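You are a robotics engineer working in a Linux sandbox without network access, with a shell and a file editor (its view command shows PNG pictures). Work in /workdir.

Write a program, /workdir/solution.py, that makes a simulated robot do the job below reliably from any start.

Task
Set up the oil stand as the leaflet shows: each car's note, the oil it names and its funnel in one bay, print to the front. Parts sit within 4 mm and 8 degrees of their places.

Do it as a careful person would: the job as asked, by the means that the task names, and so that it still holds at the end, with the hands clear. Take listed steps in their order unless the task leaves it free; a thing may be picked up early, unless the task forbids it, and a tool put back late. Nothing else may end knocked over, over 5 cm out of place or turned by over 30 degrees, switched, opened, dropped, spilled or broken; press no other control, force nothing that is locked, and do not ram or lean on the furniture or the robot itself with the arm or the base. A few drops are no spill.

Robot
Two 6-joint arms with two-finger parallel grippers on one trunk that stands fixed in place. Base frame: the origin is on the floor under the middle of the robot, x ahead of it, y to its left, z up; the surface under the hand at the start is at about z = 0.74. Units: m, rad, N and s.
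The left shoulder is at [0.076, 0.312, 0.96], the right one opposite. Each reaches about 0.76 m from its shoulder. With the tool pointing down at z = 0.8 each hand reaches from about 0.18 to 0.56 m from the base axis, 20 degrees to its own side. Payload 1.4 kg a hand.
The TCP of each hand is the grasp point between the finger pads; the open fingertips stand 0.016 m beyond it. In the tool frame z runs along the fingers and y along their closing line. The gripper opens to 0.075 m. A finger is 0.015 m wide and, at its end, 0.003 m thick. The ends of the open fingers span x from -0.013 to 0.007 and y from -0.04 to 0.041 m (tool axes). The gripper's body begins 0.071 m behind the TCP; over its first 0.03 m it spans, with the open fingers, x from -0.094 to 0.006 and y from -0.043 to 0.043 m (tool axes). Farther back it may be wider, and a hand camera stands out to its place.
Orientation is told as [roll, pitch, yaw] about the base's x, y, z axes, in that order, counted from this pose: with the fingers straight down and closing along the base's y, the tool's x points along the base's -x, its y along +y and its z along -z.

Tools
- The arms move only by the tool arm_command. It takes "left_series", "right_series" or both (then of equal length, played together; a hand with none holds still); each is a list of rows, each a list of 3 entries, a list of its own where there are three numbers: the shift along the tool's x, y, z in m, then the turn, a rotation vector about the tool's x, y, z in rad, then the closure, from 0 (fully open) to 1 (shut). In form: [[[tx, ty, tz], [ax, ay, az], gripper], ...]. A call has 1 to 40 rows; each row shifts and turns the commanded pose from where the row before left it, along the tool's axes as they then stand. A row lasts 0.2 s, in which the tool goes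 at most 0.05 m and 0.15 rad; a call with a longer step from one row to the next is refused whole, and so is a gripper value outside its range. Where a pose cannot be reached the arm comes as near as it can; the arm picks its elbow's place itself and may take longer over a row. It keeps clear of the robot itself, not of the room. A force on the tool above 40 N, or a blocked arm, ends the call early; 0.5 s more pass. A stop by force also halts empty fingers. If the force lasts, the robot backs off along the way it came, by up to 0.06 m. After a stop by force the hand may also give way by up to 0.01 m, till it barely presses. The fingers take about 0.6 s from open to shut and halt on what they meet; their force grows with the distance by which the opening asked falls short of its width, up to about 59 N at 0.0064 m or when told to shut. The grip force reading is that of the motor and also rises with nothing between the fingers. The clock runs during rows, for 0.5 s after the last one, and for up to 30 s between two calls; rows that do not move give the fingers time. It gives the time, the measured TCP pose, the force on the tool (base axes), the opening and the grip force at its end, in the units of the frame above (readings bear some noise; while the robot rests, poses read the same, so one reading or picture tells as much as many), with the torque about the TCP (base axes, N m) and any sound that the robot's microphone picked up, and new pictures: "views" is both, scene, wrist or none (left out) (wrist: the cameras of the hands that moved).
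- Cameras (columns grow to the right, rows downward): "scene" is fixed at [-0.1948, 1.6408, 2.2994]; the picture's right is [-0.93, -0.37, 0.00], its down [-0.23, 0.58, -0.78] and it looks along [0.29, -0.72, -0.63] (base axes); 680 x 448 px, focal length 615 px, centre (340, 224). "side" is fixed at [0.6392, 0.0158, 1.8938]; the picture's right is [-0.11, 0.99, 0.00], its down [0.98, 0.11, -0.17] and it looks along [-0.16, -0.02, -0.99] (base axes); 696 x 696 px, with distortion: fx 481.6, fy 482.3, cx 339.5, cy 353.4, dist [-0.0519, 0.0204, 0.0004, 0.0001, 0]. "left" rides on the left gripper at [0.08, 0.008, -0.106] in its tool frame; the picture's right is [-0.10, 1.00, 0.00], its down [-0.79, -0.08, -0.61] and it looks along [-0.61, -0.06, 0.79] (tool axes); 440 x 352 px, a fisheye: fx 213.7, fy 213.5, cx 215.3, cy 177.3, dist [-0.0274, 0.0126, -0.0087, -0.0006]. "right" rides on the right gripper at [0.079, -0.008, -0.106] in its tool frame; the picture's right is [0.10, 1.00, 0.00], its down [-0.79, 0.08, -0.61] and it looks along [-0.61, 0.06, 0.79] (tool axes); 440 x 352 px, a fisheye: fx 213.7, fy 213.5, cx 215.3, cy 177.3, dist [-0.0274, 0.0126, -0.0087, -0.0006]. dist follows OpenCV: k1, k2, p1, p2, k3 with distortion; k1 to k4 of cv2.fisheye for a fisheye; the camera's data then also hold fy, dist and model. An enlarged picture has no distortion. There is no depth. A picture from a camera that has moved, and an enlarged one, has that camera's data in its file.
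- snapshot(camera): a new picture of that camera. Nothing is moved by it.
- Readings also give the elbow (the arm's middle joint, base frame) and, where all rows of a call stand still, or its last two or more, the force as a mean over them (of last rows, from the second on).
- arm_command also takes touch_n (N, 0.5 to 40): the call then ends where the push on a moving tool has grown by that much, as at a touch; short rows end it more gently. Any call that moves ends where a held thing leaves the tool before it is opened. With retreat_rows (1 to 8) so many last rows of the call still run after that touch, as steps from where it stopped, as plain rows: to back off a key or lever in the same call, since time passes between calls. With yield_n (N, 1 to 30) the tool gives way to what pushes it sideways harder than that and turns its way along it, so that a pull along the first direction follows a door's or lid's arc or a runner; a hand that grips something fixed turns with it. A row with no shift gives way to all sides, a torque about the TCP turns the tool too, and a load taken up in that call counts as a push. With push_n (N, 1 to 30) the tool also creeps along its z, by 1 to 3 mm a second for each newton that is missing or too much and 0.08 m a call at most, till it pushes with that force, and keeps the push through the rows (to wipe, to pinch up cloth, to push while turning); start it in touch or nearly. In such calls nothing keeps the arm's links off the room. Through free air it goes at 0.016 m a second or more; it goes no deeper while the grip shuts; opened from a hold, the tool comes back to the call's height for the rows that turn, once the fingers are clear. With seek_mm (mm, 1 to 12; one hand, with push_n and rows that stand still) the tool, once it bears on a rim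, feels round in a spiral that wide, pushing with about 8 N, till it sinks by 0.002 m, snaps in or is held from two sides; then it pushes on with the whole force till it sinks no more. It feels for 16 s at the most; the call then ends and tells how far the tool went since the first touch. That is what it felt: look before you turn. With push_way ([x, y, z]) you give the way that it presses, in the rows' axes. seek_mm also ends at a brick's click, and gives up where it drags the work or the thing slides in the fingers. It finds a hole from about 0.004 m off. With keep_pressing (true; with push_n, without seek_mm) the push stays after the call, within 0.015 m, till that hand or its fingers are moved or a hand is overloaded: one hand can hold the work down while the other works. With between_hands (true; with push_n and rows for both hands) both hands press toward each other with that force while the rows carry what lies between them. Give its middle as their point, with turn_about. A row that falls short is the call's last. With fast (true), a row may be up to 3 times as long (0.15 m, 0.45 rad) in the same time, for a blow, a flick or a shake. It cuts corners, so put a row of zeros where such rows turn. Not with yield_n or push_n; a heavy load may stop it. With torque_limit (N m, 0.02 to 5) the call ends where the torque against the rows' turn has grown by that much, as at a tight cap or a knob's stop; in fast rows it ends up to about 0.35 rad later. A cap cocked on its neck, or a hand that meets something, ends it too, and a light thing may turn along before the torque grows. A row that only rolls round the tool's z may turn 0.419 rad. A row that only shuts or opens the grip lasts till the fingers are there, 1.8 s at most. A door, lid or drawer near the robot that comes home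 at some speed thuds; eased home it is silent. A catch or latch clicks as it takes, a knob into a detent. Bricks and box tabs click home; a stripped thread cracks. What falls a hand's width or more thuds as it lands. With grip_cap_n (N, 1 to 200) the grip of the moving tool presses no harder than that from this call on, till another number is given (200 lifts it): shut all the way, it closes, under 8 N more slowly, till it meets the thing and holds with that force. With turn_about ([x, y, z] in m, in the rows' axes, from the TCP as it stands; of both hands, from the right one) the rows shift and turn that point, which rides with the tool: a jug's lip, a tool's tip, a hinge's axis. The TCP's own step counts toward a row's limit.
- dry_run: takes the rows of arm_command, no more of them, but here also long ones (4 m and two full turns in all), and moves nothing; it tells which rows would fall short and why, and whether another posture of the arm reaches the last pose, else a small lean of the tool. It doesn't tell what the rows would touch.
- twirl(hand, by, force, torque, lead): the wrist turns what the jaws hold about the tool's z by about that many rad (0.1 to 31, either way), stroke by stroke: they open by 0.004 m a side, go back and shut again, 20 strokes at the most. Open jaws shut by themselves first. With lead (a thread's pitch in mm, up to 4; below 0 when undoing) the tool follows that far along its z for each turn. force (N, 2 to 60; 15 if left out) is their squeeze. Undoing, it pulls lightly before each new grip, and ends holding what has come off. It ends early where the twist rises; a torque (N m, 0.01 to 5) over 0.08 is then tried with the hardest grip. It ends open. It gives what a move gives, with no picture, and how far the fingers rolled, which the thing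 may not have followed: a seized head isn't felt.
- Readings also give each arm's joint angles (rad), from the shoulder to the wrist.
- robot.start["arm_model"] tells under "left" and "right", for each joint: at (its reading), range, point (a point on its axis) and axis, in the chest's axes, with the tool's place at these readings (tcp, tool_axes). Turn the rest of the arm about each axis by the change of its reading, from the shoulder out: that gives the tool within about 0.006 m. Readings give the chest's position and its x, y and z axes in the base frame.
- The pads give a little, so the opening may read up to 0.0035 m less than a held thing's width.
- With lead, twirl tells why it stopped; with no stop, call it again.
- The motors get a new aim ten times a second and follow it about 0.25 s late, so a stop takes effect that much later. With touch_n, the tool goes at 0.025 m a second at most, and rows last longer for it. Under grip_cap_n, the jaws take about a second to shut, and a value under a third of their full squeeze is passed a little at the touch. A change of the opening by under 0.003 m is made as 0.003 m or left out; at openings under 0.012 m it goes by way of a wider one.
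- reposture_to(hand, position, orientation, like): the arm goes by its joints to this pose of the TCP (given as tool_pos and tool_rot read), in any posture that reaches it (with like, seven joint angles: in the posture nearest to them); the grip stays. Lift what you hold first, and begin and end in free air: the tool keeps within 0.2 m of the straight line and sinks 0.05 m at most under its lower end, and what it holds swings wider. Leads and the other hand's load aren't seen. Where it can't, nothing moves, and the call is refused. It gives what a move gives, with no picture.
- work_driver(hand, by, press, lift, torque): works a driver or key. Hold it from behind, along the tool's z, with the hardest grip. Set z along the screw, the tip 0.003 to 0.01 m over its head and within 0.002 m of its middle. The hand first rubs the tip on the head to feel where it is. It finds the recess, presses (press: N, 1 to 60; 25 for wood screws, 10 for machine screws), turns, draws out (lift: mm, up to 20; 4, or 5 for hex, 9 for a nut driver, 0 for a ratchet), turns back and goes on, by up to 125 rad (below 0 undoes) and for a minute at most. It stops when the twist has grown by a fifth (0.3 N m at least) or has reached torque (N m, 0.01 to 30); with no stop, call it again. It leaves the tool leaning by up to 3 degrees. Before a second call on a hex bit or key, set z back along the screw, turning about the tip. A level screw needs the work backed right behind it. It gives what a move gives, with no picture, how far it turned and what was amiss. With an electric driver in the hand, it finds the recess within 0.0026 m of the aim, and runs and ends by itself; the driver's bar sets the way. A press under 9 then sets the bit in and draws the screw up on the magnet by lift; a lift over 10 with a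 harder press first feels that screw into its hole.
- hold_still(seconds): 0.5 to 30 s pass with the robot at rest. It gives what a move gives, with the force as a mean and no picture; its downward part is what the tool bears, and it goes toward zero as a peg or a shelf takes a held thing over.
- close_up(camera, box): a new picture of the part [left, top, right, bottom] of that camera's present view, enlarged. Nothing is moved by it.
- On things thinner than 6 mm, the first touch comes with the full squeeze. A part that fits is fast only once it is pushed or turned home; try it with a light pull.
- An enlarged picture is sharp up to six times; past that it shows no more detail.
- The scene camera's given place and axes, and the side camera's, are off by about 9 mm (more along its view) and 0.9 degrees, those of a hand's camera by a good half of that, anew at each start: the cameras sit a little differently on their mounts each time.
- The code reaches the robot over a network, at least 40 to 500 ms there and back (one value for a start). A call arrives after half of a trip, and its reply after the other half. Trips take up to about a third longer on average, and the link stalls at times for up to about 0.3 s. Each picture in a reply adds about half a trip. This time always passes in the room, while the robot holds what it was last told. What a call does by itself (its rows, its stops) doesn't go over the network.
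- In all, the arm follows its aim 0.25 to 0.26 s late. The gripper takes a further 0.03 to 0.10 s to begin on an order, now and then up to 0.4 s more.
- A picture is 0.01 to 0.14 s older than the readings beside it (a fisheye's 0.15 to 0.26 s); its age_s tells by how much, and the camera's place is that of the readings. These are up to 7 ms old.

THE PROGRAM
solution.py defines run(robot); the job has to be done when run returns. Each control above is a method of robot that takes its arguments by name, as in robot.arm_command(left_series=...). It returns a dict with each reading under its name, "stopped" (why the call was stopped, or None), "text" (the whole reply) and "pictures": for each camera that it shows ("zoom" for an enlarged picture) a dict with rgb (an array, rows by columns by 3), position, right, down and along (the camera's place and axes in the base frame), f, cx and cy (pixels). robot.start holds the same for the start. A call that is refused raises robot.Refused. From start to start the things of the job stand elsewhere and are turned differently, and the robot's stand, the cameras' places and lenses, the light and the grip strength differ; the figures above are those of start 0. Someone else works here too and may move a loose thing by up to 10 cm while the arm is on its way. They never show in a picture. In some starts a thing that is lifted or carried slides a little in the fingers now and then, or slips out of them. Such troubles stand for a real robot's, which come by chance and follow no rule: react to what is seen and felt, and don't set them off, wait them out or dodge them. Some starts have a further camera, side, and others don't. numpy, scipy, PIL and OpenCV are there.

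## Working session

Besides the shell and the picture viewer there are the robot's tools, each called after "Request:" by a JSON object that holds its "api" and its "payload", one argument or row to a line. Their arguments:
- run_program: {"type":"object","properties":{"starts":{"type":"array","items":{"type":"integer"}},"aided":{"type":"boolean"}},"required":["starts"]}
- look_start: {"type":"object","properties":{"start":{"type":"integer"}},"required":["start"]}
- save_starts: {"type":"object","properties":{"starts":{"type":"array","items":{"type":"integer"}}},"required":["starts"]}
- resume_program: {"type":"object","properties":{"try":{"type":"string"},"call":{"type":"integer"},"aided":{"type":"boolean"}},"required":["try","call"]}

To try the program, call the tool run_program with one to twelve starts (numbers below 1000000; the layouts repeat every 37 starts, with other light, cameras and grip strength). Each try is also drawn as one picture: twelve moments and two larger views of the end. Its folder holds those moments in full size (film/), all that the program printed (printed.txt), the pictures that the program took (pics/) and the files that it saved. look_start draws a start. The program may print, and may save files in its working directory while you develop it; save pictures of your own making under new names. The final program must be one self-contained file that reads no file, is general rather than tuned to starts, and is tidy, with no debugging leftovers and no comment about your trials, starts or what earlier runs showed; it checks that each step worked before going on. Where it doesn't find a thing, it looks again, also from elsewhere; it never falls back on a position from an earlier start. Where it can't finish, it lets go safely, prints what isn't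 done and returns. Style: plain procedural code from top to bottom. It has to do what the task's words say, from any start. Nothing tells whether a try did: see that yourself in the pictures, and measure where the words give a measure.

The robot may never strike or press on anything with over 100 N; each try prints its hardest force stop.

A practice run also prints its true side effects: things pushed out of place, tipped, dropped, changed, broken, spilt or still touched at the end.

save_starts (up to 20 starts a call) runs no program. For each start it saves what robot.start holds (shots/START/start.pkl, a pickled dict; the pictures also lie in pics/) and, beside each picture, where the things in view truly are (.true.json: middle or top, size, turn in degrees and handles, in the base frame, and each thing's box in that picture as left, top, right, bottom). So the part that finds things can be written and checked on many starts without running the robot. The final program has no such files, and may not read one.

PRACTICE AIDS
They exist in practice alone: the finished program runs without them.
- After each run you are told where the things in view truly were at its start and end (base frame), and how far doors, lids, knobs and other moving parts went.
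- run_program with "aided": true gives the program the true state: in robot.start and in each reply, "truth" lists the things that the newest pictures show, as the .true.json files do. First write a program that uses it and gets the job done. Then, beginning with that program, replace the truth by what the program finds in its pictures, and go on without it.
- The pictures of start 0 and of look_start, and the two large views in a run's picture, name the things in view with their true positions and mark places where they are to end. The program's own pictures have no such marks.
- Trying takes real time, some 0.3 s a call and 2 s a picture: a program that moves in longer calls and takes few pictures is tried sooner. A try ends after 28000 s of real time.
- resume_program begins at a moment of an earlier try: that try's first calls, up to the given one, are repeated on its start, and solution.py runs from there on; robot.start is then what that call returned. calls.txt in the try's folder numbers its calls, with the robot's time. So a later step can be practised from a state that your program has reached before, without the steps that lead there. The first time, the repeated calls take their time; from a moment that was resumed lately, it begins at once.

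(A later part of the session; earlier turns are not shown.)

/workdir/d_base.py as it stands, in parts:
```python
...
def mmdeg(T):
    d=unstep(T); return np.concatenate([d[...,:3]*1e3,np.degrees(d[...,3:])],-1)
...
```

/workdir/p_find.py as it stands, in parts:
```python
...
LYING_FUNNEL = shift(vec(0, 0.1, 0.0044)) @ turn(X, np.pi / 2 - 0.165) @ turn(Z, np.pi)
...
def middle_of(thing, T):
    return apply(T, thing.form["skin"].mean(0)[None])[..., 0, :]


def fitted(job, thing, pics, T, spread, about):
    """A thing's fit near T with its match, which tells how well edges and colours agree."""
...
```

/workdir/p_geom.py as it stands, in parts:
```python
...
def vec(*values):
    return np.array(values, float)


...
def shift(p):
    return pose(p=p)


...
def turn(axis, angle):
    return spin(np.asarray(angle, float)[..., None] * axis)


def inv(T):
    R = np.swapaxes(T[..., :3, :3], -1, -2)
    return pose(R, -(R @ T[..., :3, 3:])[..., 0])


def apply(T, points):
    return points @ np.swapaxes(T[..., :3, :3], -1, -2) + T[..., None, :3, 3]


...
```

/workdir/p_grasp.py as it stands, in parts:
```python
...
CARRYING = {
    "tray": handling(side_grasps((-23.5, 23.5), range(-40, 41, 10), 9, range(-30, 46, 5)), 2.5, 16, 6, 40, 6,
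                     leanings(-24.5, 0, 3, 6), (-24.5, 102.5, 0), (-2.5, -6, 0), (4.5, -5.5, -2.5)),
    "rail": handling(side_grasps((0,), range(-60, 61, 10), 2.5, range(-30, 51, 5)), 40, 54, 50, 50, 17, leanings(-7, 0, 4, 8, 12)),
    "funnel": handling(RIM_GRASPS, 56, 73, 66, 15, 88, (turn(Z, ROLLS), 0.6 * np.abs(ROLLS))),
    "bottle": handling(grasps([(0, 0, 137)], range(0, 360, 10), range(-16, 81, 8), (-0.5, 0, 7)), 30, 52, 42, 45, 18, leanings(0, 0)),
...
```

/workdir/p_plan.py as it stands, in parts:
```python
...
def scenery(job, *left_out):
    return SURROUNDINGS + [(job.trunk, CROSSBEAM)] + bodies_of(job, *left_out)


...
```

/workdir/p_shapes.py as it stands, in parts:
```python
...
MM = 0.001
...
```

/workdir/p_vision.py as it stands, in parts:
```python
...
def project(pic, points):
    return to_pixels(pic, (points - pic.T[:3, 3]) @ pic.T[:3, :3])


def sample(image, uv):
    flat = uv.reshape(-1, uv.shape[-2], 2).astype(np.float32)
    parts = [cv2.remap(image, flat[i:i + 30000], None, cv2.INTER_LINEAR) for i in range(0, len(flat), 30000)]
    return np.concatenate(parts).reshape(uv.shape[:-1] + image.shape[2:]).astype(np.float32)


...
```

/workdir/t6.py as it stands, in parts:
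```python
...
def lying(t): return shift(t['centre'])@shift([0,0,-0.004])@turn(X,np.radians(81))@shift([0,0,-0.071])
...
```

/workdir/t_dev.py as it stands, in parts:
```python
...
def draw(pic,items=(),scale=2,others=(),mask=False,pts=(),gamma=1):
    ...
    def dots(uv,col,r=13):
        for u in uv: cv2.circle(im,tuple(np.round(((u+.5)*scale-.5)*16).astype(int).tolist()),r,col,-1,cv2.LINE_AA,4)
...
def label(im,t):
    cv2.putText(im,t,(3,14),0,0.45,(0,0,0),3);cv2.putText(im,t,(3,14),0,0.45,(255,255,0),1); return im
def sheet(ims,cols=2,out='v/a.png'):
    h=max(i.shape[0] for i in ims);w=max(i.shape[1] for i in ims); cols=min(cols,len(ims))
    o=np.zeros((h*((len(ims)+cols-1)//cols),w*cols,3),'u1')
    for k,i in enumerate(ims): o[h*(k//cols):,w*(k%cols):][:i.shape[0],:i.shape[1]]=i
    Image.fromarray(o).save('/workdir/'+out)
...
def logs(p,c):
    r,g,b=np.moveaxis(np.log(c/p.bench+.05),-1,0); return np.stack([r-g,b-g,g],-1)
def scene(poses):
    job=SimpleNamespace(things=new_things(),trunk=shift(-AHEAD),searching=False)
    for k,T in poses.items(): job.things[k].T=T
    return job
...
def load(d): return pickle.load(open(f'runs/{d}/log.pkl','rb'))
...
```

View /workdir/v/a.png

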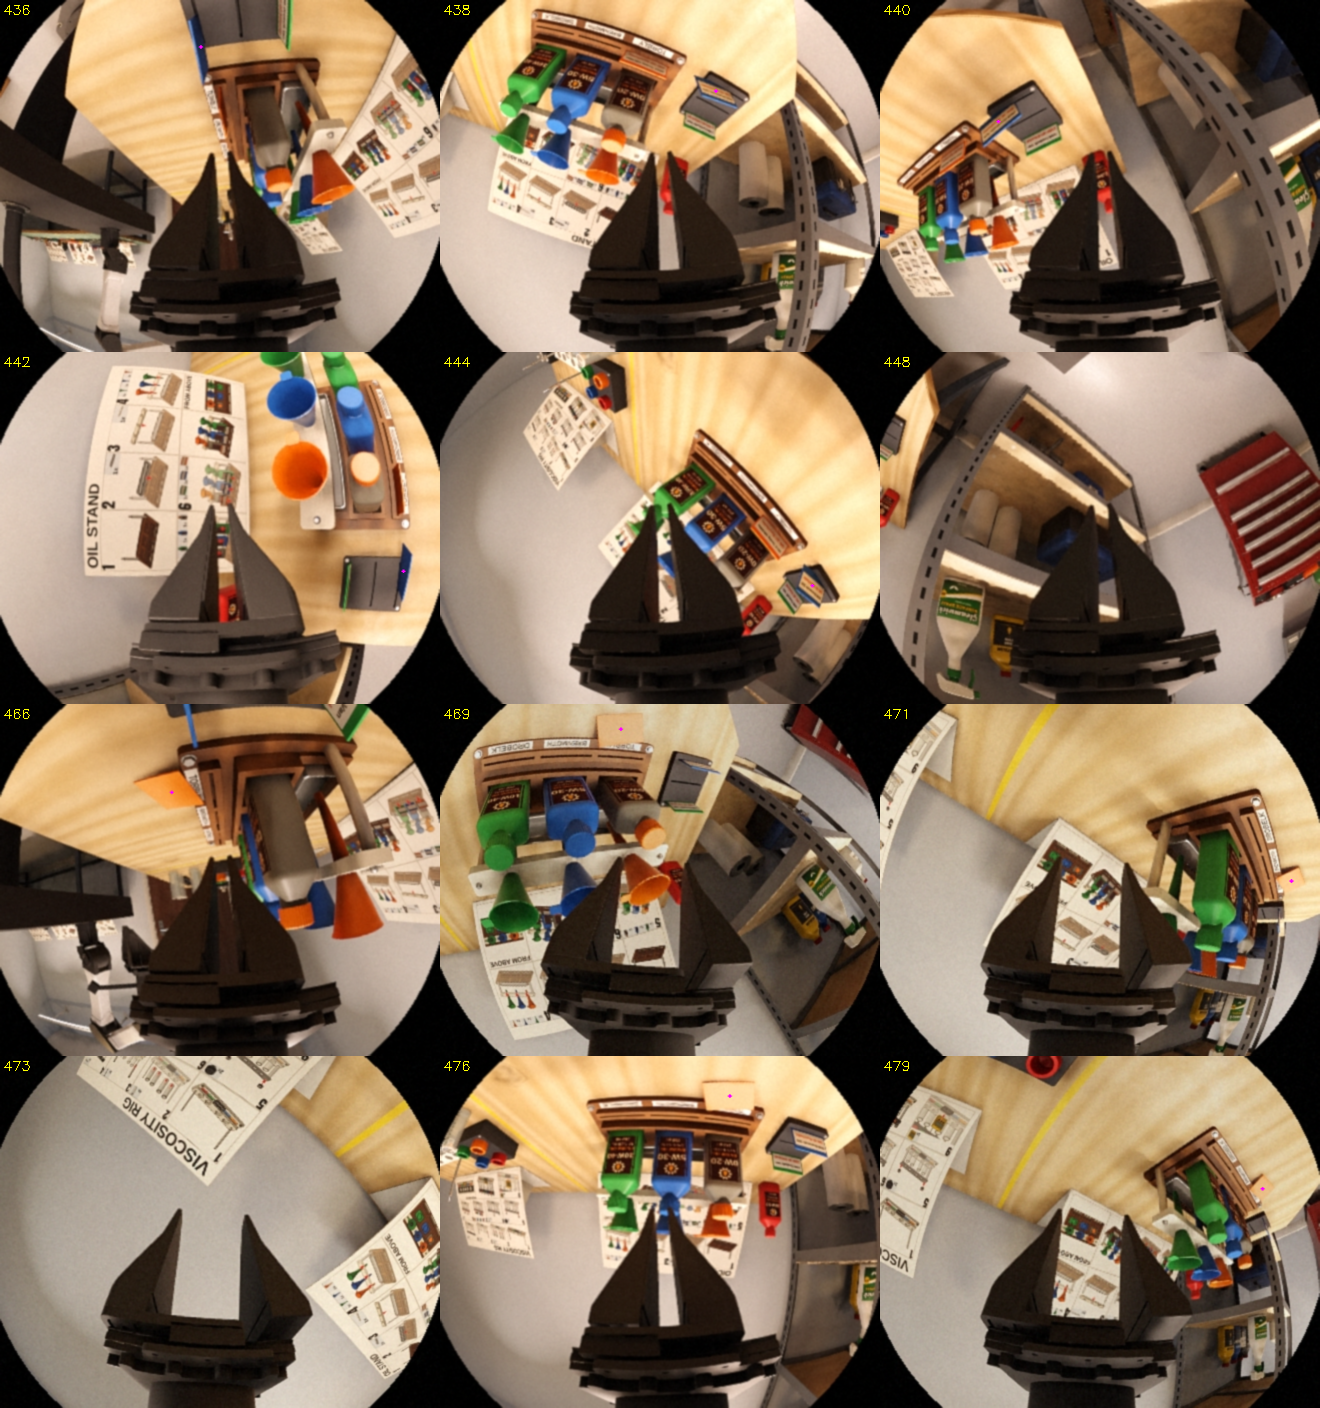

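```bash
cd /workdir && cat > t4.py <<'E'
E=[e for e in load('028_start10') if e[0]=='find' and 466<=e[4].n<=481]
pics=list({e[4].n:e[4] for e in E}.values())
c=vec(-101.5,73,7)*MM
def show(p,P,tag):
    uv=project(p,P)[None]; ok=sample(p.free,uv)[0]>0
    if ok.sum()>2:
        col=sample(p.rgb,uv)[0][ok]; L=logs(p,col); print(tag,np.median(col,0),np.median(L,0),'sd',L.std(0),'bench',p.bench)
for p in pics: show(p,c+dots(np.linspace(-.015,.015,4),np.linspace(-.02,.02,4),[0]),'note %d'%p.n)
for p in pics[:3]: show(p,dots(np.linspace(-.25,-.14,9),np.linspace(-.1,.1,9),[0]),'bench')
for p in pics[:5]: show(p,dots([-.035],np.linspace(-.1,.1,19),[0.0277]),'block')
pics,T=pickle.load(open('runs/031_start41/lying.pkl','rb'))
for p in pics: show(p,apply(T,dots([-1],np.linspace(-25,25,6),[6])*MM),'up')
for p in pics: show(p,apply(T,dots([-1],np.linspace(-25,25,6),[16,27,39])*MM),'field')
for p in pics[:3]: show(p,dots(np.linspace(-.25,-.1,9),np.linspace(-.1,.0,9),[0]),'bench')
for d in ('030_start41','030_start42'):
  for e in load(d):
    if e[1]=='orange note' and e[0] in('find','watched','pre-grasp'): show(e[4],apply(e[2],dots([0],np.linspace(-25,25,6),[45])*MM),d+e[0])
E
./mk t4.py
```

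```text
note 466 [247.5 153.5  56.5] [ 0.24 -0.54 -0.12] sd [0.09 0.28 0.11] bench [230. 184. 121.]
note 469 [223. 182. 132.] [0.01 0.05 0.19] sd [0.01 0.01 0.01] bench [191. 157. 108.]
note 471 [254.  206.5 144. ] [0.03 0.07 0.19] sd [0.02 0.02 0.02] bench [214. 179. 117.]
note 476 [254. 220. 164.] [-0.07  0.11  0.15] sd [0.   0.01 0.01] bench [246. 198. 131.]
note 479 [233. 188. 130.] [ 0.07 -0.05  0.08] sd [0.01 0.02 0.01] bench [208. 181. 132.]
bench [235. 193. 134.] [-0.02  0.05  0.09] sd [0.01 0.03 0.03] bench [230. 184. 121.]
bench [244.5 217.  165. ] [-0.06  0.16  0.23] sd [0.01 0.02 0.03] bench [214. 179. 117.]
block [150.  93.  51.] [ 0.27 -0.16 -0.59] sd [0.04 0.02 0.15] bench [230. 184. 121.]
block [143.  95.  64.] [ 0.18 -0.03 -0.42] sd [0.02 0.06 0.08] bench [191. 157. 108.]
block [161. 109.  71.] [ 0.2  -0.02 -0.42] sd [0.01 0.04 0.05] bench [214. 179. 117.]
block [151.  97.  60.] [ 0.23 -0.11 -0.62] sd [0.04 0.09 0.06] bench [246. 198. 131.]
up [216. 120.  24.] [ 0.32 -0.93 -0.1 ] sd [0.03 0.17 0.04] bench [180. 140.  78.]
up [223.5 107.5  16.5] [ 0.44 -1.12 -0.21] sd [0.05 0.07 0.09] bench [183. 141.  82.]
up [232.5 132.   33. ] [ 0.3  -0.74 -0.07] sd [0.05 0.13 0.07] bench [193. 150.  84.]
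up [232.  170.5  99. ] [ 0.11 -0.14  0.1 ] sd [0.01 0.03 0.01] bench [195. 161. 108.]
field [219.  200.  167.5] [-0.16  0.41  0.39] sd [0.04 0.03 0.06] bench [180. 140.  78.]
field [227.5 201.5 167.5] [-0.13  0.35  0.39] sd [0.02 0.02 0.05] bench [183. 141.  82.]
field [231.5 198.  157.5] [-0.09  0.34  0.31] sd [0.04 0.04 0.03] bench [193. 150.  84.]
field [241.  227.5 207.5] [-0.11  0.3   0.38] sd [0.03 0.04 0.03] bench [195. 161. 108.]
bench [159. 120.  64.] [ 0.02 -0.03 -0.1 ] sd [0.04 0.05 0.12] bench [180. 140.  78.]
bench [197. 155.  86.] [-0.01 -0.03  0.14] sd [0.03 0.06 0.13] bench [183. 141.  82.]
bench [203. 162.  94.] [-0.02  0.04  0.12] sd [0.02 0.04 0.05] bench [193. 150.  84.]
030_start41pre-grasp [139.5  64.   21. ] [ 0.52 -0.45 -0.69] sd [0.09 0.08 0.22] bench [179. 141.  79.]
030_start41watched [115.5  36.5   7. ] [ 0.81 -0.82 -1.21] sd [0.26 0.36 0.29] bench [184. 146.  89.]
030_start41watched [95.5 31.   6. ] [ 0.78 -0.82 -1.28] sd [0.24 0.42 0.34] bench [169. 134.  82.]
030_start41watched [112.   37.    7.5] [ 0.75 -0.71 -1.24] sd [0.25 0.31 0.32] bench [191. 152.  93.]
030_start41find [130.5  44.    8. ] [ 0.79 -0.94 -0.95] sd [0.02 0.08 0.06] bench [165. 131.  80.]
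030_start41find [192.  94.  28.] [ 0.45 -0.63 -0.37] sd [0.05 0.1  0.07] bench [186. 147.  88.]
030_start41find [187.5 125.   65.5] [ 0.19 -0.16 -0.1 ] sd [0.04 0.04 0.08] bench [181. 146.  92.]
030_start41find [202.5 127.   61.5] [ 0.22 -0.36 -0.23] sd [0.06 0.06 0.14] bench [208. 170. 122.]
030_start41find [170.5  69.5  17. ] [ 0.58 -0.68 -0.64] sd [0.04 0.1  0.07] bench [189. 146.  81.]
030_start42pre-grasp [206.5 123.5  62.5] [ 0.27 -0.22 -0.24] sd [0.06 0.05 0.12] bench [209. 167. 104.]
030_start42watched [147.   53.   12.5] [ 0.64 -0.62 -0.94] sd [0.26 0.36 0.41] bench [196. 155.  95.]
030_start42watched [156.5  58.   15.5] [ 0.62 -0.64 -0.89] sd [0.25 0.29 0.41] bench [203. 161.  98.]
030_start42watched [130.5  52.5  13. ] [ 0.53 -0.59 -0.85] sd [0.2  0.3  0.51] bench [177. 139.  85.]
030_start42find [171.   71.5  22. ] [ 0.58 -0.6  -0.73] sd [0.06 0.09 0.08] bench [207. 165. 102.]
030_start42find [189.5 114.5  55.5] [ 0.28 -0.25 -0.09] sd [0.05 0.05 0.11] bench [161. 132.  86.]
030_start42find [214. 121.  51.] [ 0.3  -0.37 -0.15] sd [0.03 0.09 0.02] bench [190. 149.  95.]
030_start42find [205.  85.  15.] [ 0.6  -1.02 -0.61] sd [0.02 0.08 0.04] bench [219. 173. 105.]
```

```bash
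cd /workdir && ./pr 030_start42 'note' | sed -n '1,200p' | awk '$1>=340 || /PLAN/' | cut -c1-175 | head -75
```

```text
PLAN call 328 orange note set cost 0.6 left yaw 90 lean -20 y 11 to [-60.5 78 10.4 0 -6.5 0.]
343 908 hover orange note miss [-0.9 0.2 -0.3] [-0 0.2 -0.1] w 1.4 F [-0.7 0.4 0.1] g 32
344 909 in hand orange note m 0.88/0.88/41 at [-64.1 77.6 57.5] r [-9 -6.5 -0.5] d [0.1 0.1 0.1 0.2 -0.2 0.1] stand 0.78 true [-64.5 78 59.] yaw -91 tilt 10
345 910 watched orange note m 0.87/0.87/141 at [-64.3 78.2 58.9] r [-8.3 -6.5 -0.6] d [0.7 0.1 -1.4 0.2 -0.8 0.3] stand 0.78 true [-64.5 78 58.] yaw -91 tilt 10
346 912 hover orange note miss [0.3 0.7 0.5] [0 -0 0.1] w 1.4 F [0.1 0 -0.1] g 33
347 913 down 1 orange note miss [0.6 0.2 4.5] [-0.5 -0.1 -0.1] w 1.4 F [-0.2 0 1.2] g 33
348 917 bottom orange note miss [0.6 0.2 -0.3] [-0.3 -0.2 -0.1] w 1.4 F [0.2 0.4 1.7] g 32
349 918 in hand orange note m 0.63/0.99/19 at [-62.8 78.5 34.6] r [-0.3 -6.8 -0.1] d [-0.1 0 -0 -0 -0.1 0.] stand 0.79 true [-62.5 78 34.] yaw -90 tilt 7
350 919 watched orange note m 0.78/0.78/76 at [-63.2 77.7 34.8] r [-3.1 -5.9 -0.3] d [-0.7 0.1 0.5 -0.8 2.8 -0.2] stand 0.79 true [-62.5 78 34.] yaw -90 tilt 7
355 925 find orange note m 0.76/0.76/127 at [-63.6 78.1 35.6] r [-1.2 -3.7 -0.2] true [-62.5 78 34.] yaw -90 tilt 6
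PLAN call 355 blue note set cost 0.9 left yaw -90 lean 20 y -1 to [-60.5 0 10.4 0 -6.5 0.]
359 941 pre-grasp blue note m 0.92/0.92/49 at [-68.3 214.4 27.9] r [-0 0 0.2] true [-67.5 215 28.] yaw -90 tilt 0
362 945 gripped blue note miss [-0.1 0.1 -0.] [-0.2 -0.1 -0.1] w 0.9 F [-0.9 -0.1 1.6] g 53
365 953 in hand blue note m 0.50/0.89/50 at [-63.2 -0.2 68.1] r [0.6 -6.6 -0.] d [-0.8 -0.1 -0.6 0.1 0.7 0.3] stand 0.72 true [-63.5 -0 68.] yaw -90 tilt 7
367 959 watched blue note m 0.75/0.87/156 at [-63.2 -0.5 68.] r [0.5 -6.7 -0.1] d [-0.9 -0.2 -0.4 0.1 0.6 0.4] stand 0.72 true [-63.5 -0 68.] yaw -90 tilt 7
368 962 hover blue note miss [-0.1 -0.7 0.2] [0.2 -0.3 -0.1] w 0.9 F [0.4 0.5 -0.2] g 53
369 963 in hand blue note m 0.45/0.82/45 at [-63.8 -0.9 58.7] r [-8.2 -7 -0.3] d [-0.2 0.2 0.1 -0.4 0.7 -0.2] stand 0.71 true [-64.5 -1 59.] yaw -91 tilt 11
370 964 watched blue note m 0.72/0.85/148 at [-63.8 -1.5 59.1] r [-9.2 -7 -0.6] d [-0.4 0.2 -0.1 -0.3 -0.3 -0.] stand 0.71 true [-64.5 -1 59.] yaw -91 tilt 11
371 966 hover blue note miss [0.1 -0.2 0.4] [0.1 0 0.] w 0.9 F [-1.1 0.3 0.7] g 53
372 967 down 1 blue note miss [0.6 -0.4 3.9] [-0.2 -0 0.1] w 0.9 F [1 -0.4 0.3] g 53
373 972 bottom blue note miss [0.8 -0.2 0.2] [-0.4 0.1 -0.1] w 0.9 F [-1.8 0.9 0.5] g 53
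374 972 in hand blue note m 0.27/0.91/9 at [-62.8 0.4 15.] r [0 -6.2 -1.2] d [7.3 -2.3 17.4 0.6 0.3 1.] stand 0.72 true [-62.5 1 34.] yaw -90 tilt 6
375 973 watched blue note m 0.43/0.59/67 at [-62.5 -1 34.8] r [0 -6.3 -0.1] d [-1 -0.1 -0.5 0.1 0.4 0.1] stand 0.72 true [-62.5 1 34.] yaw -90 tilt 6
380 980 find blue note m 0.76/0.76/121 at [-60.6 -0.3 35.3] r [1.2 -11.7 -0.2] true [-62.5 -0 34.] yaw -90 tilt 6
PLAN call 380 blue note set cost 0.9 right yaw 90 lean 30 y -9 to [-60.5 0 10.4 0 -6.5 0.]
384 996 pre-grasp blue note m 0.59/0.80/48 at [-61.1 -1 34.2] r [1.1 -11 0.2] true [-62.5 -0 34.] yaw -90 tilt 6
387 1001 gripped blue note miss [-0.9 1.8 1.3] [0.1 0.3 -0.2] w 1.2 F [-0.2 -1.5 1.3] g 32
390 1006 in hand blue note m 0.33/0.55/18 at [-63.6 -4 38.7] r [-9.8 -6.5 2.1] d [10.5 0.7 21.9 -1.1 9.6 -2.3] stand 0.74 true [-65.5 2 65.] yaw -90 tilt 7
392 1014 watched blue note m 0.37/0.66/153 at [-65.6 1.3 65.4] r [-0.4 -6.2 0.4] d [-1.9 -0 0.5 -0.2 0.2 -0.2] stand 0.74 true [-65.5 2 65.] yaw -90 tilt 7
393 1017 hover blue note miss [0.1 0.1 0.9] [-0 0.1 0.2] w 0.7 F [-0.3 0.9 0.6] g 53
394 1018 in hand blue note m 0.12/0.81/47 at [-63.4 -0.1 59.] r [9.1 -6.4 0.1] d [-0.2 -0 -0.1 0.3 -0.1 0.4] stand 0.73 true [-63.5 -0 58.] yaw -89 tilt 10
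395 1020 watched blue note m 0.53/0.78/154 at [-63.3 -0.2 58.4] r [8.8 -6.2 0.1] d [0 -0.2 0.3 0.1 0.2 0.5] stand 0.73 true [-63.5 -0 58.] yaw -89 tilt 10
399 1027 hover blue note miss [-0.6 -1.1 -2.7] [-0.2 0.2 0.1] w 0.7 F [-0.3 0.6 -0.4] g 54
400 1029 down 1 blue note miss [0.9 0.7 4.3] [-0.1 0.3 -0.1] w 0.7 F [0.2 -0.5 0.9] g 53
401 1033 bottom blue note miss [0.4 1 0.7] [0.4 -0.1 -0.] w 0.7 F [-0.8 -0.7 -0.4] g 53
402 1034 in hand blue note m 0.14/0.97/16 at [-61.9 5.8 18.7] r [1.9 -8.1 2.3] d [5.2 1.3 16.4 0.2 -1.6 -2.7] stand 0.73 true [-62.5 1 35.] yaw -90 tilt 7
403 1035 watched blue note m 0.28/0.50/64 at [-62.7 2.4 35.8] r [1.3 -6.6 0.1] d [-1 -0.1 0.1 -0.1 -0.9 -0.1] stand 0.73 true [-62.5 1 35.] yaw -90 tilt 7
408 1042 find blue note m 0.63/0.63/127 at [-62.4 1.5 36.3] r [0.3 -7.3 0.7] true [-62.5 1 34.] yaw -90 tilt 6
PLAN call 408 green note set cost 0.9 left yaw -90 lean 20 y 9 to [-60.5 -78 10.4 0 -6.5 0.]
412 1056 pre-grasp green note m 0.87/0.87/49 at [16.4 211.9 27.9] r [-0 0 0.4] true [16.5 215 28.] yaw -90 tilt 0
417 1064 gripped green note miss [0.5 -0.5 -0.1] [0.2 0.3 -0.1] w 0.9 F [-1.7 -0.1 1.] g 53
420 1078 in hand green note m 0.41/0.93/44 at [-62.7 -78.2 57.2] r [0.2 -6.7 -0.4] d [1.1 -0.8 10.4 -0.1 0.1 0.6] stand 0.67 true [-63.5 -73 68.] yaw -90 tilt 7
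422 1084 watched green note m 0.64/0.85/149 at [-63.3 -76.5 67.8] r [-0.1 -6.5 -0.2] d [-0.8 -0.2 -0.2 -0 -0.2 0.4] stand 0.67 true [-63.5 -73 68.] yaw -90 tilt 6
424 1089 hover green note miss [-0.8 0.2 0.3] [0.2 -0 0.2] w 0.9 F [0.5 -0.1 -0.3] g 53
425 1090 in hand green note m 0.68/0.83/45 at [-62.8 -69.5 45.2] r [-2 -6.9 -0.3] d [9 0.2 7.5 -0.2 6.7 0.6] stand 0.64 true [-64.5 -73 58.] yaw -91 tilt 11
426 1091 watched green note m 0.77/0.86/144 at [-63.8 -73.5 57.4] r [-8 -7 0.1] d [3 0.3 -1.1 -0.5 0.8 -0.1] stand 0.64 true [-64.5 -73 58.] yaw -91 tilt 11
430 1098 hover green note miss [-0.1 -0.1 1.1] [-0.2 0 -0.3] w 0.9 F [-0.4 0.2 -0.3] g 52
431 1100 down 1 green note miss [-0.9 0.5 10.] [0.1 0.1 0.2] w 0.9 F [-0.6 1.1 4.4] g 53
432 1107 down 9 green note miss [1.2 0.2 2.6] [0.1 -0.4 0.1] w 0.9 F [-0.2 -0.8 -0.2] g 54
433 1112 bottom green note miss [1.2 0.5 -0.4] [-0.2 0.1 0.3] w 0.9 F [-2.5 2.6 1.6] g 53
434 1112 in hand green note m 0.00/0.00/0 at [-61.8 -77.8 33.9] r [-0.1 -6.3 0.1] d [0 0 0 -0 -0 0.] stand 0.67 true [-62.5 -77 34.] yaw -90 tilt 6
435 1114 watched green note m 0.39/0.61/66 at [-62 -77.4 34.6] r [0 -6.1 0.3] d [0.1 -0 -0.9 0.1 0.1 -0.2] stand 0.67 true [-62.5 -77 34.] yaw -90 tilt 6
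440 1120 find green note m 0.77/0.77/108 at [-60.1 -77.1 35.1] r [0.6 -12.8 -0.3] true [-62.5 -78 34.] yaw -90 tilt 6
PLAN call 440 green note set cost 0.7 right yaw 90 lean 35 y -9 to [-60.5 -78 10.4 0 -6.5 0.]
444 1135 pre-grasp green note m 0.84/0.84/35 at [-59.9 -77.2 34.9] r [0.2 -13 -0.8] true [-62.5 -78 34.] yaw -90 tilt 6
450 1144 gripped green note miss [-3.7 2.3 -0.3] [-0.2 1 0.1] w 1.2 F [-2.1 -1 3.] g 52
453 1149 in hand green note m 0.44/0.73/18 at [-60.2 -79.7 38.3] r [-4.4 -7.5 0.3] d [12.2 0.6 21.6 0.3 3.9 -1.3] stand 0.71 true [-63.5 -79 63.] yaw -91 tilt 7
455 1155 watched green note m 0.29/0.87/154 at [-63 -79.3 63.4] r [0.3 -6.2 -0.1] d [0.2 0 0.7 -0.3 -0.8 -0.] stand 0.71 true [-62.5 -79 63.] yaw -91 tilt 7
459 1164 hover green note miss [0.1 -0.2 -0.4] [0.1 0.1 0.1] w 0.7 F [-0.1 -0.2 1.] g 53
460 1165 in hand green note m 0.39/0.78/15 at [-60.8 -81.9 39.3] r [5 -5.9 0.6] d [11.9 -0.4 11.9 -0.9 3.9 0.] stand 0.73 true [-62.5 -79 57.] yaw -90 tilt 11
461 1166 watched green note m 0.43/0.86/154 at [-62.8 -79.3 57.2] r [9.1 -6.4 0.1] d [0 -0 0.2 0 -0.1 0.3] stand 0.73 true [-62.5 -79 57.] yaw -90 tilt 11
464 1172 hover green note miss [-0.3 0.2 -1.3] [-0 -0.1 0.] w 0.7 F [1.2 -0.1 1.3] g 53
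465 1173 down 1 green note miss [0.9 -0.4 3.6] [-0.2 0.1 -0.] w 0.7 F [0.3 -0.5 -0.2] g 53
466 1178 bottom green note miss [0.2 0 -0.4] [0.2 0.4 0.1] w 0.7 F [-1.5 -2.2 2.1] g 53
467 1179 in hand green note m 0.25/0.94/8 at [-60.1 -88.4 16.2] r [-9.5 -5.9 -0.5] d [13.8 -0.7 10 -0.3 9.8 0.1] stand 0.70 true [-62.5 -78 34.] yaw -90 tilt 6
468 1180 watched green note m 0.45/0.77/86 at [-61.8 -73.7 5.4] r [3.6 -6.5 4.] d [15.4 1.5 25.7 -1.8 -3.6 -3.2] stand 0.70 true [-62.5 -78 34.] yaw -90 tilt 6
473 1187 find green note m 0.44/0.62/130 at [-60.8 -74.7 4.4] r [2.4 -5.8 2.5] true [-62.5 -77 34.] yaw -90 tilt 6
476 1200 find green note m 0.57/0.57/216 at [-63.3 -77.3 34.4] r [0.4 -2.4 -0.] true [-62.5 -77 34.] yaw -90 tilt 6
515 1384 find orange note m 0.30/0.57/88 at [-64 79.2 34.4] r [0 -0 0.7] true [-62.5 78 34.] yaw -90 tilt 6
517 1393 find orange note m 0.48/0.63/180 at [-64.7 80 39.1] r [-4 -4.8 -1.3] true [-62.5 78 34.] yaw -90 tilt 6
519 1397 find orange note m 0.65/0.70/256 at [-62.4 77.9 34.7] r [-0.1 -5.5 -0.1] true [-62.5 78 34.] yaw -90 tilt 6
519 1397 find blue note m 0.31/0.51/70 at [-61.5 0.3 36.3] r [0.6 -7.1 0.6] true [-62.5 1 34.] yaw -90 tilt 6
522 1412 find blue note m 0.29/0.48/157 at [-61 0.5 32.6] r [0.4 -6.5 0.6] true [-62.5 1 34.] yaw -90 tilt 6
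525 1427 find blue note m 0.40/0.55/204 at [-60.6 0.3 32.3] r [0.9 -7.1 0.7] true [-62.5 1 34.] yaw -90 tilt 6
528 1440 find blue note m 0.40/0.54/286 at [-62 0.9 33.6] r [1.2 -4 0.6] true [-62.5 1 34.] yaw -90 tilt 6
```

```bash
cd /workdir && cat > t4.py <<'E'
ims=[]
for d,sel in (('030_start41',[('orange note',439),('blue note',444),('green note',447)]),('030_start42',[('blue note',519),('blue note',522),('green note',528),('green note',468),('green note',440),('orange note',515)])):
    L=load(d)
    for nm,n in sel:
        e=[e for e in L if e[1]==nm and e[4].n==n][-1]
        job=scene(e[5]); t=job.things[nm]; T=t.goal@CARRYING['note'].settings[0][0]
        ps={x[4].n:x[4] for x in L if x[4].n<=n}; 
        p=e[4]
        u=project(p,middle_of(t,T)[None])[0]; s=4
        im=draw(p,[(t.form,T,(0,255,255))],others=scenery(job,t),scale=s)
        im=np.pad(im,((220,220),(220,220),(0,0))); x,y=np.clip((u*s).astype(int),0,(1760,1408))
        f=fitted(job,t,[p],T,vec(.003,.003,.003,.04,.04,.06),shift(middle_of(t,T)))
        ims.append(label(im[y+50:y+390,x:x+440].copy(),f'{nm} {n} {f.match:.2f} {f.met:.2f} {f.count}'))
sheet(ims,3)
E
./mk t4.py
```

```text
(no output)
```

View /workdir/v/a.png

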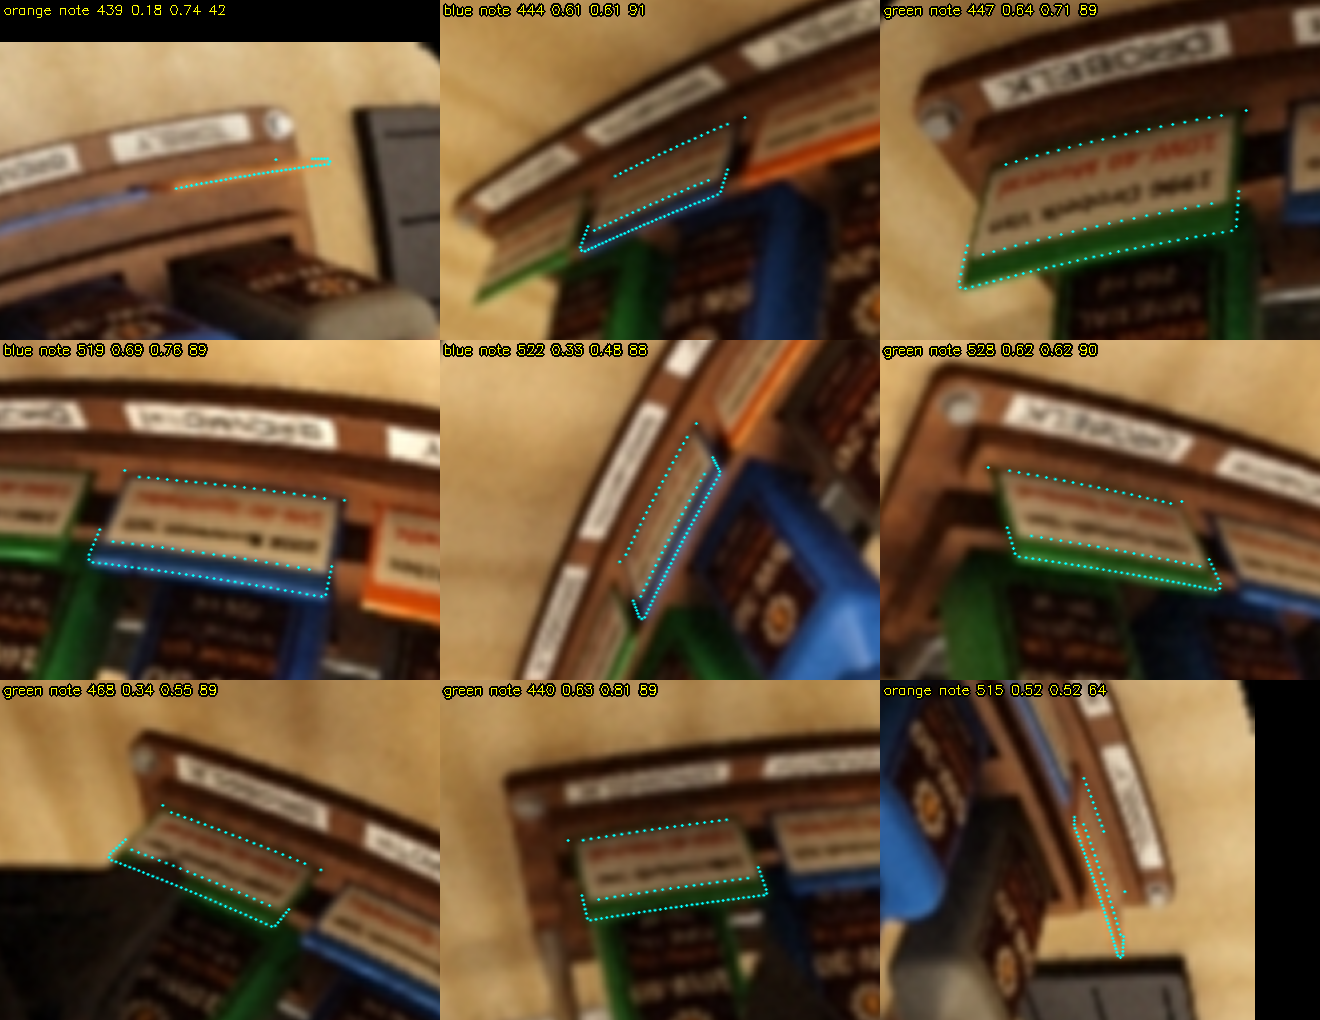

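```bash
cd /workdir && cat > t4.py <<'E'
for d in ('030_start41','030_start42'):
  for e in load(d):
    if e[0]=='pre-grasp' and 'funnel' in e[1] and e[2][2,2]<.5:
        U=inv(LYING_FUNNEL)@turn(Z,np.arctan2(LYING_FUNNEL[1,2],LYING_FUNNEL[0,2])-np.arctan2(e[2][1,2],e[2][0,2]))@e[2]
        print(e[1],mmdeg(U)[3:],e[2][2])
E
./mk t4.py; cat t13.py; cat t3.py | head -40
```

```text
orange funnel [ -0.  -0. -15.] [ 0.26 -0.95  0.16  0.  ]
blue funnel [  0.03   0.   -13.5 ] [ 0.23 -0.96  0.16  0.  ]
green funnel [-0.02  0.   17.99] [-0.3  -0.94  0.16  0.  ]
orange funnel [  0.01   0.   -16.5 ] [ 0.28 -0.95  0.16  0.  ]
blue funnel [  0.04   0.   -15.  ] [ 0.26 -0.95  0.16  0.  ]
green funnel [-0.01  0.   15.  ] [-0.26 -0.95  0.16  0.  ]
# re-measure logged entries; usage: kind runs...
import re
def parse(tr):
    m=re.match(r'true \[(.*)\] yaw (\S+) tilt (\S+)$',tr)
    return None if not m else (np.array(m[1].split(),float),float(m[2]),float(m[3]))
kind=sys.argv[1]; rows=[]
for d in sys.argv[2:]:
    for tag,name,T,T0,pic,poses,tr in load(d):
        t=parse(tr)
        if not name.endswith(kind) or t is None or T0 is None or (tag=='find' and pic.n<40): continue
        job=scene(poses); th=job.things[name]
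        th.T=T0; f=first_good(fits_in_hand(job,th,[pic],pic.tool)) if tag=='in hand' else measure(job,th,[pic],T0)
        e=lambda T: np.r_[cen(th,T)-t[0],(np.degrees(np.arctan2(T[1,0],T[0,0]))-90-t[1]+180)%360-180]
        rows.append(np.r_[e(T0),e(T),e(f.T),f.match,f.met])
        if np.abs(e(f.T)).max()>3 or f.match<SURE: print(d,pic.n,tag,name,'prior',e(T0).round(1),'old',e(T).round(1),'new',e(f.T).round(1),'%.2f %.2f'%(f.match,f.met))
R=np.array(rows); print(len(R),'rms',np.sqrt((R**2).mean(0)),'\nmedian',np.median(np.abs(R),0))
def show(s,m,tag=''):
    t=m.thing; G=m.grasp
    k='twist' if m.hold is TWISTING else 'drag' if m.hold is DRAGGING else 'stop' if not in_stand(t,m.target) else 'set'
    return '%s:%s/%s%.1f'%(t.name[:2]+t.kind[0],k,m.arm.hand[0],m.cost)
for s in map(int,sys.argv[1:]) if len(sys.argv)>1 else range(37):
    job,S=ideal(s); job.searching=False; out=[]; t0=time.time()
    for t in job.things.values():
        if t.goal is None: continue
        for n in range(8):
            far,ang=apart(t.T,t.goal)
            if far<.005 and ang<(.05 if t.kind=='funnel' else .25): break
            m=next_move(job,t); out.append(show(s,m))
            if not np.isfinite(m.cost): break
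            m.thing.T=m.target
        t.T=t.goal
    print(s,' '.join(out),'%.0fs'%(time.time()-t0),flush=True)
```

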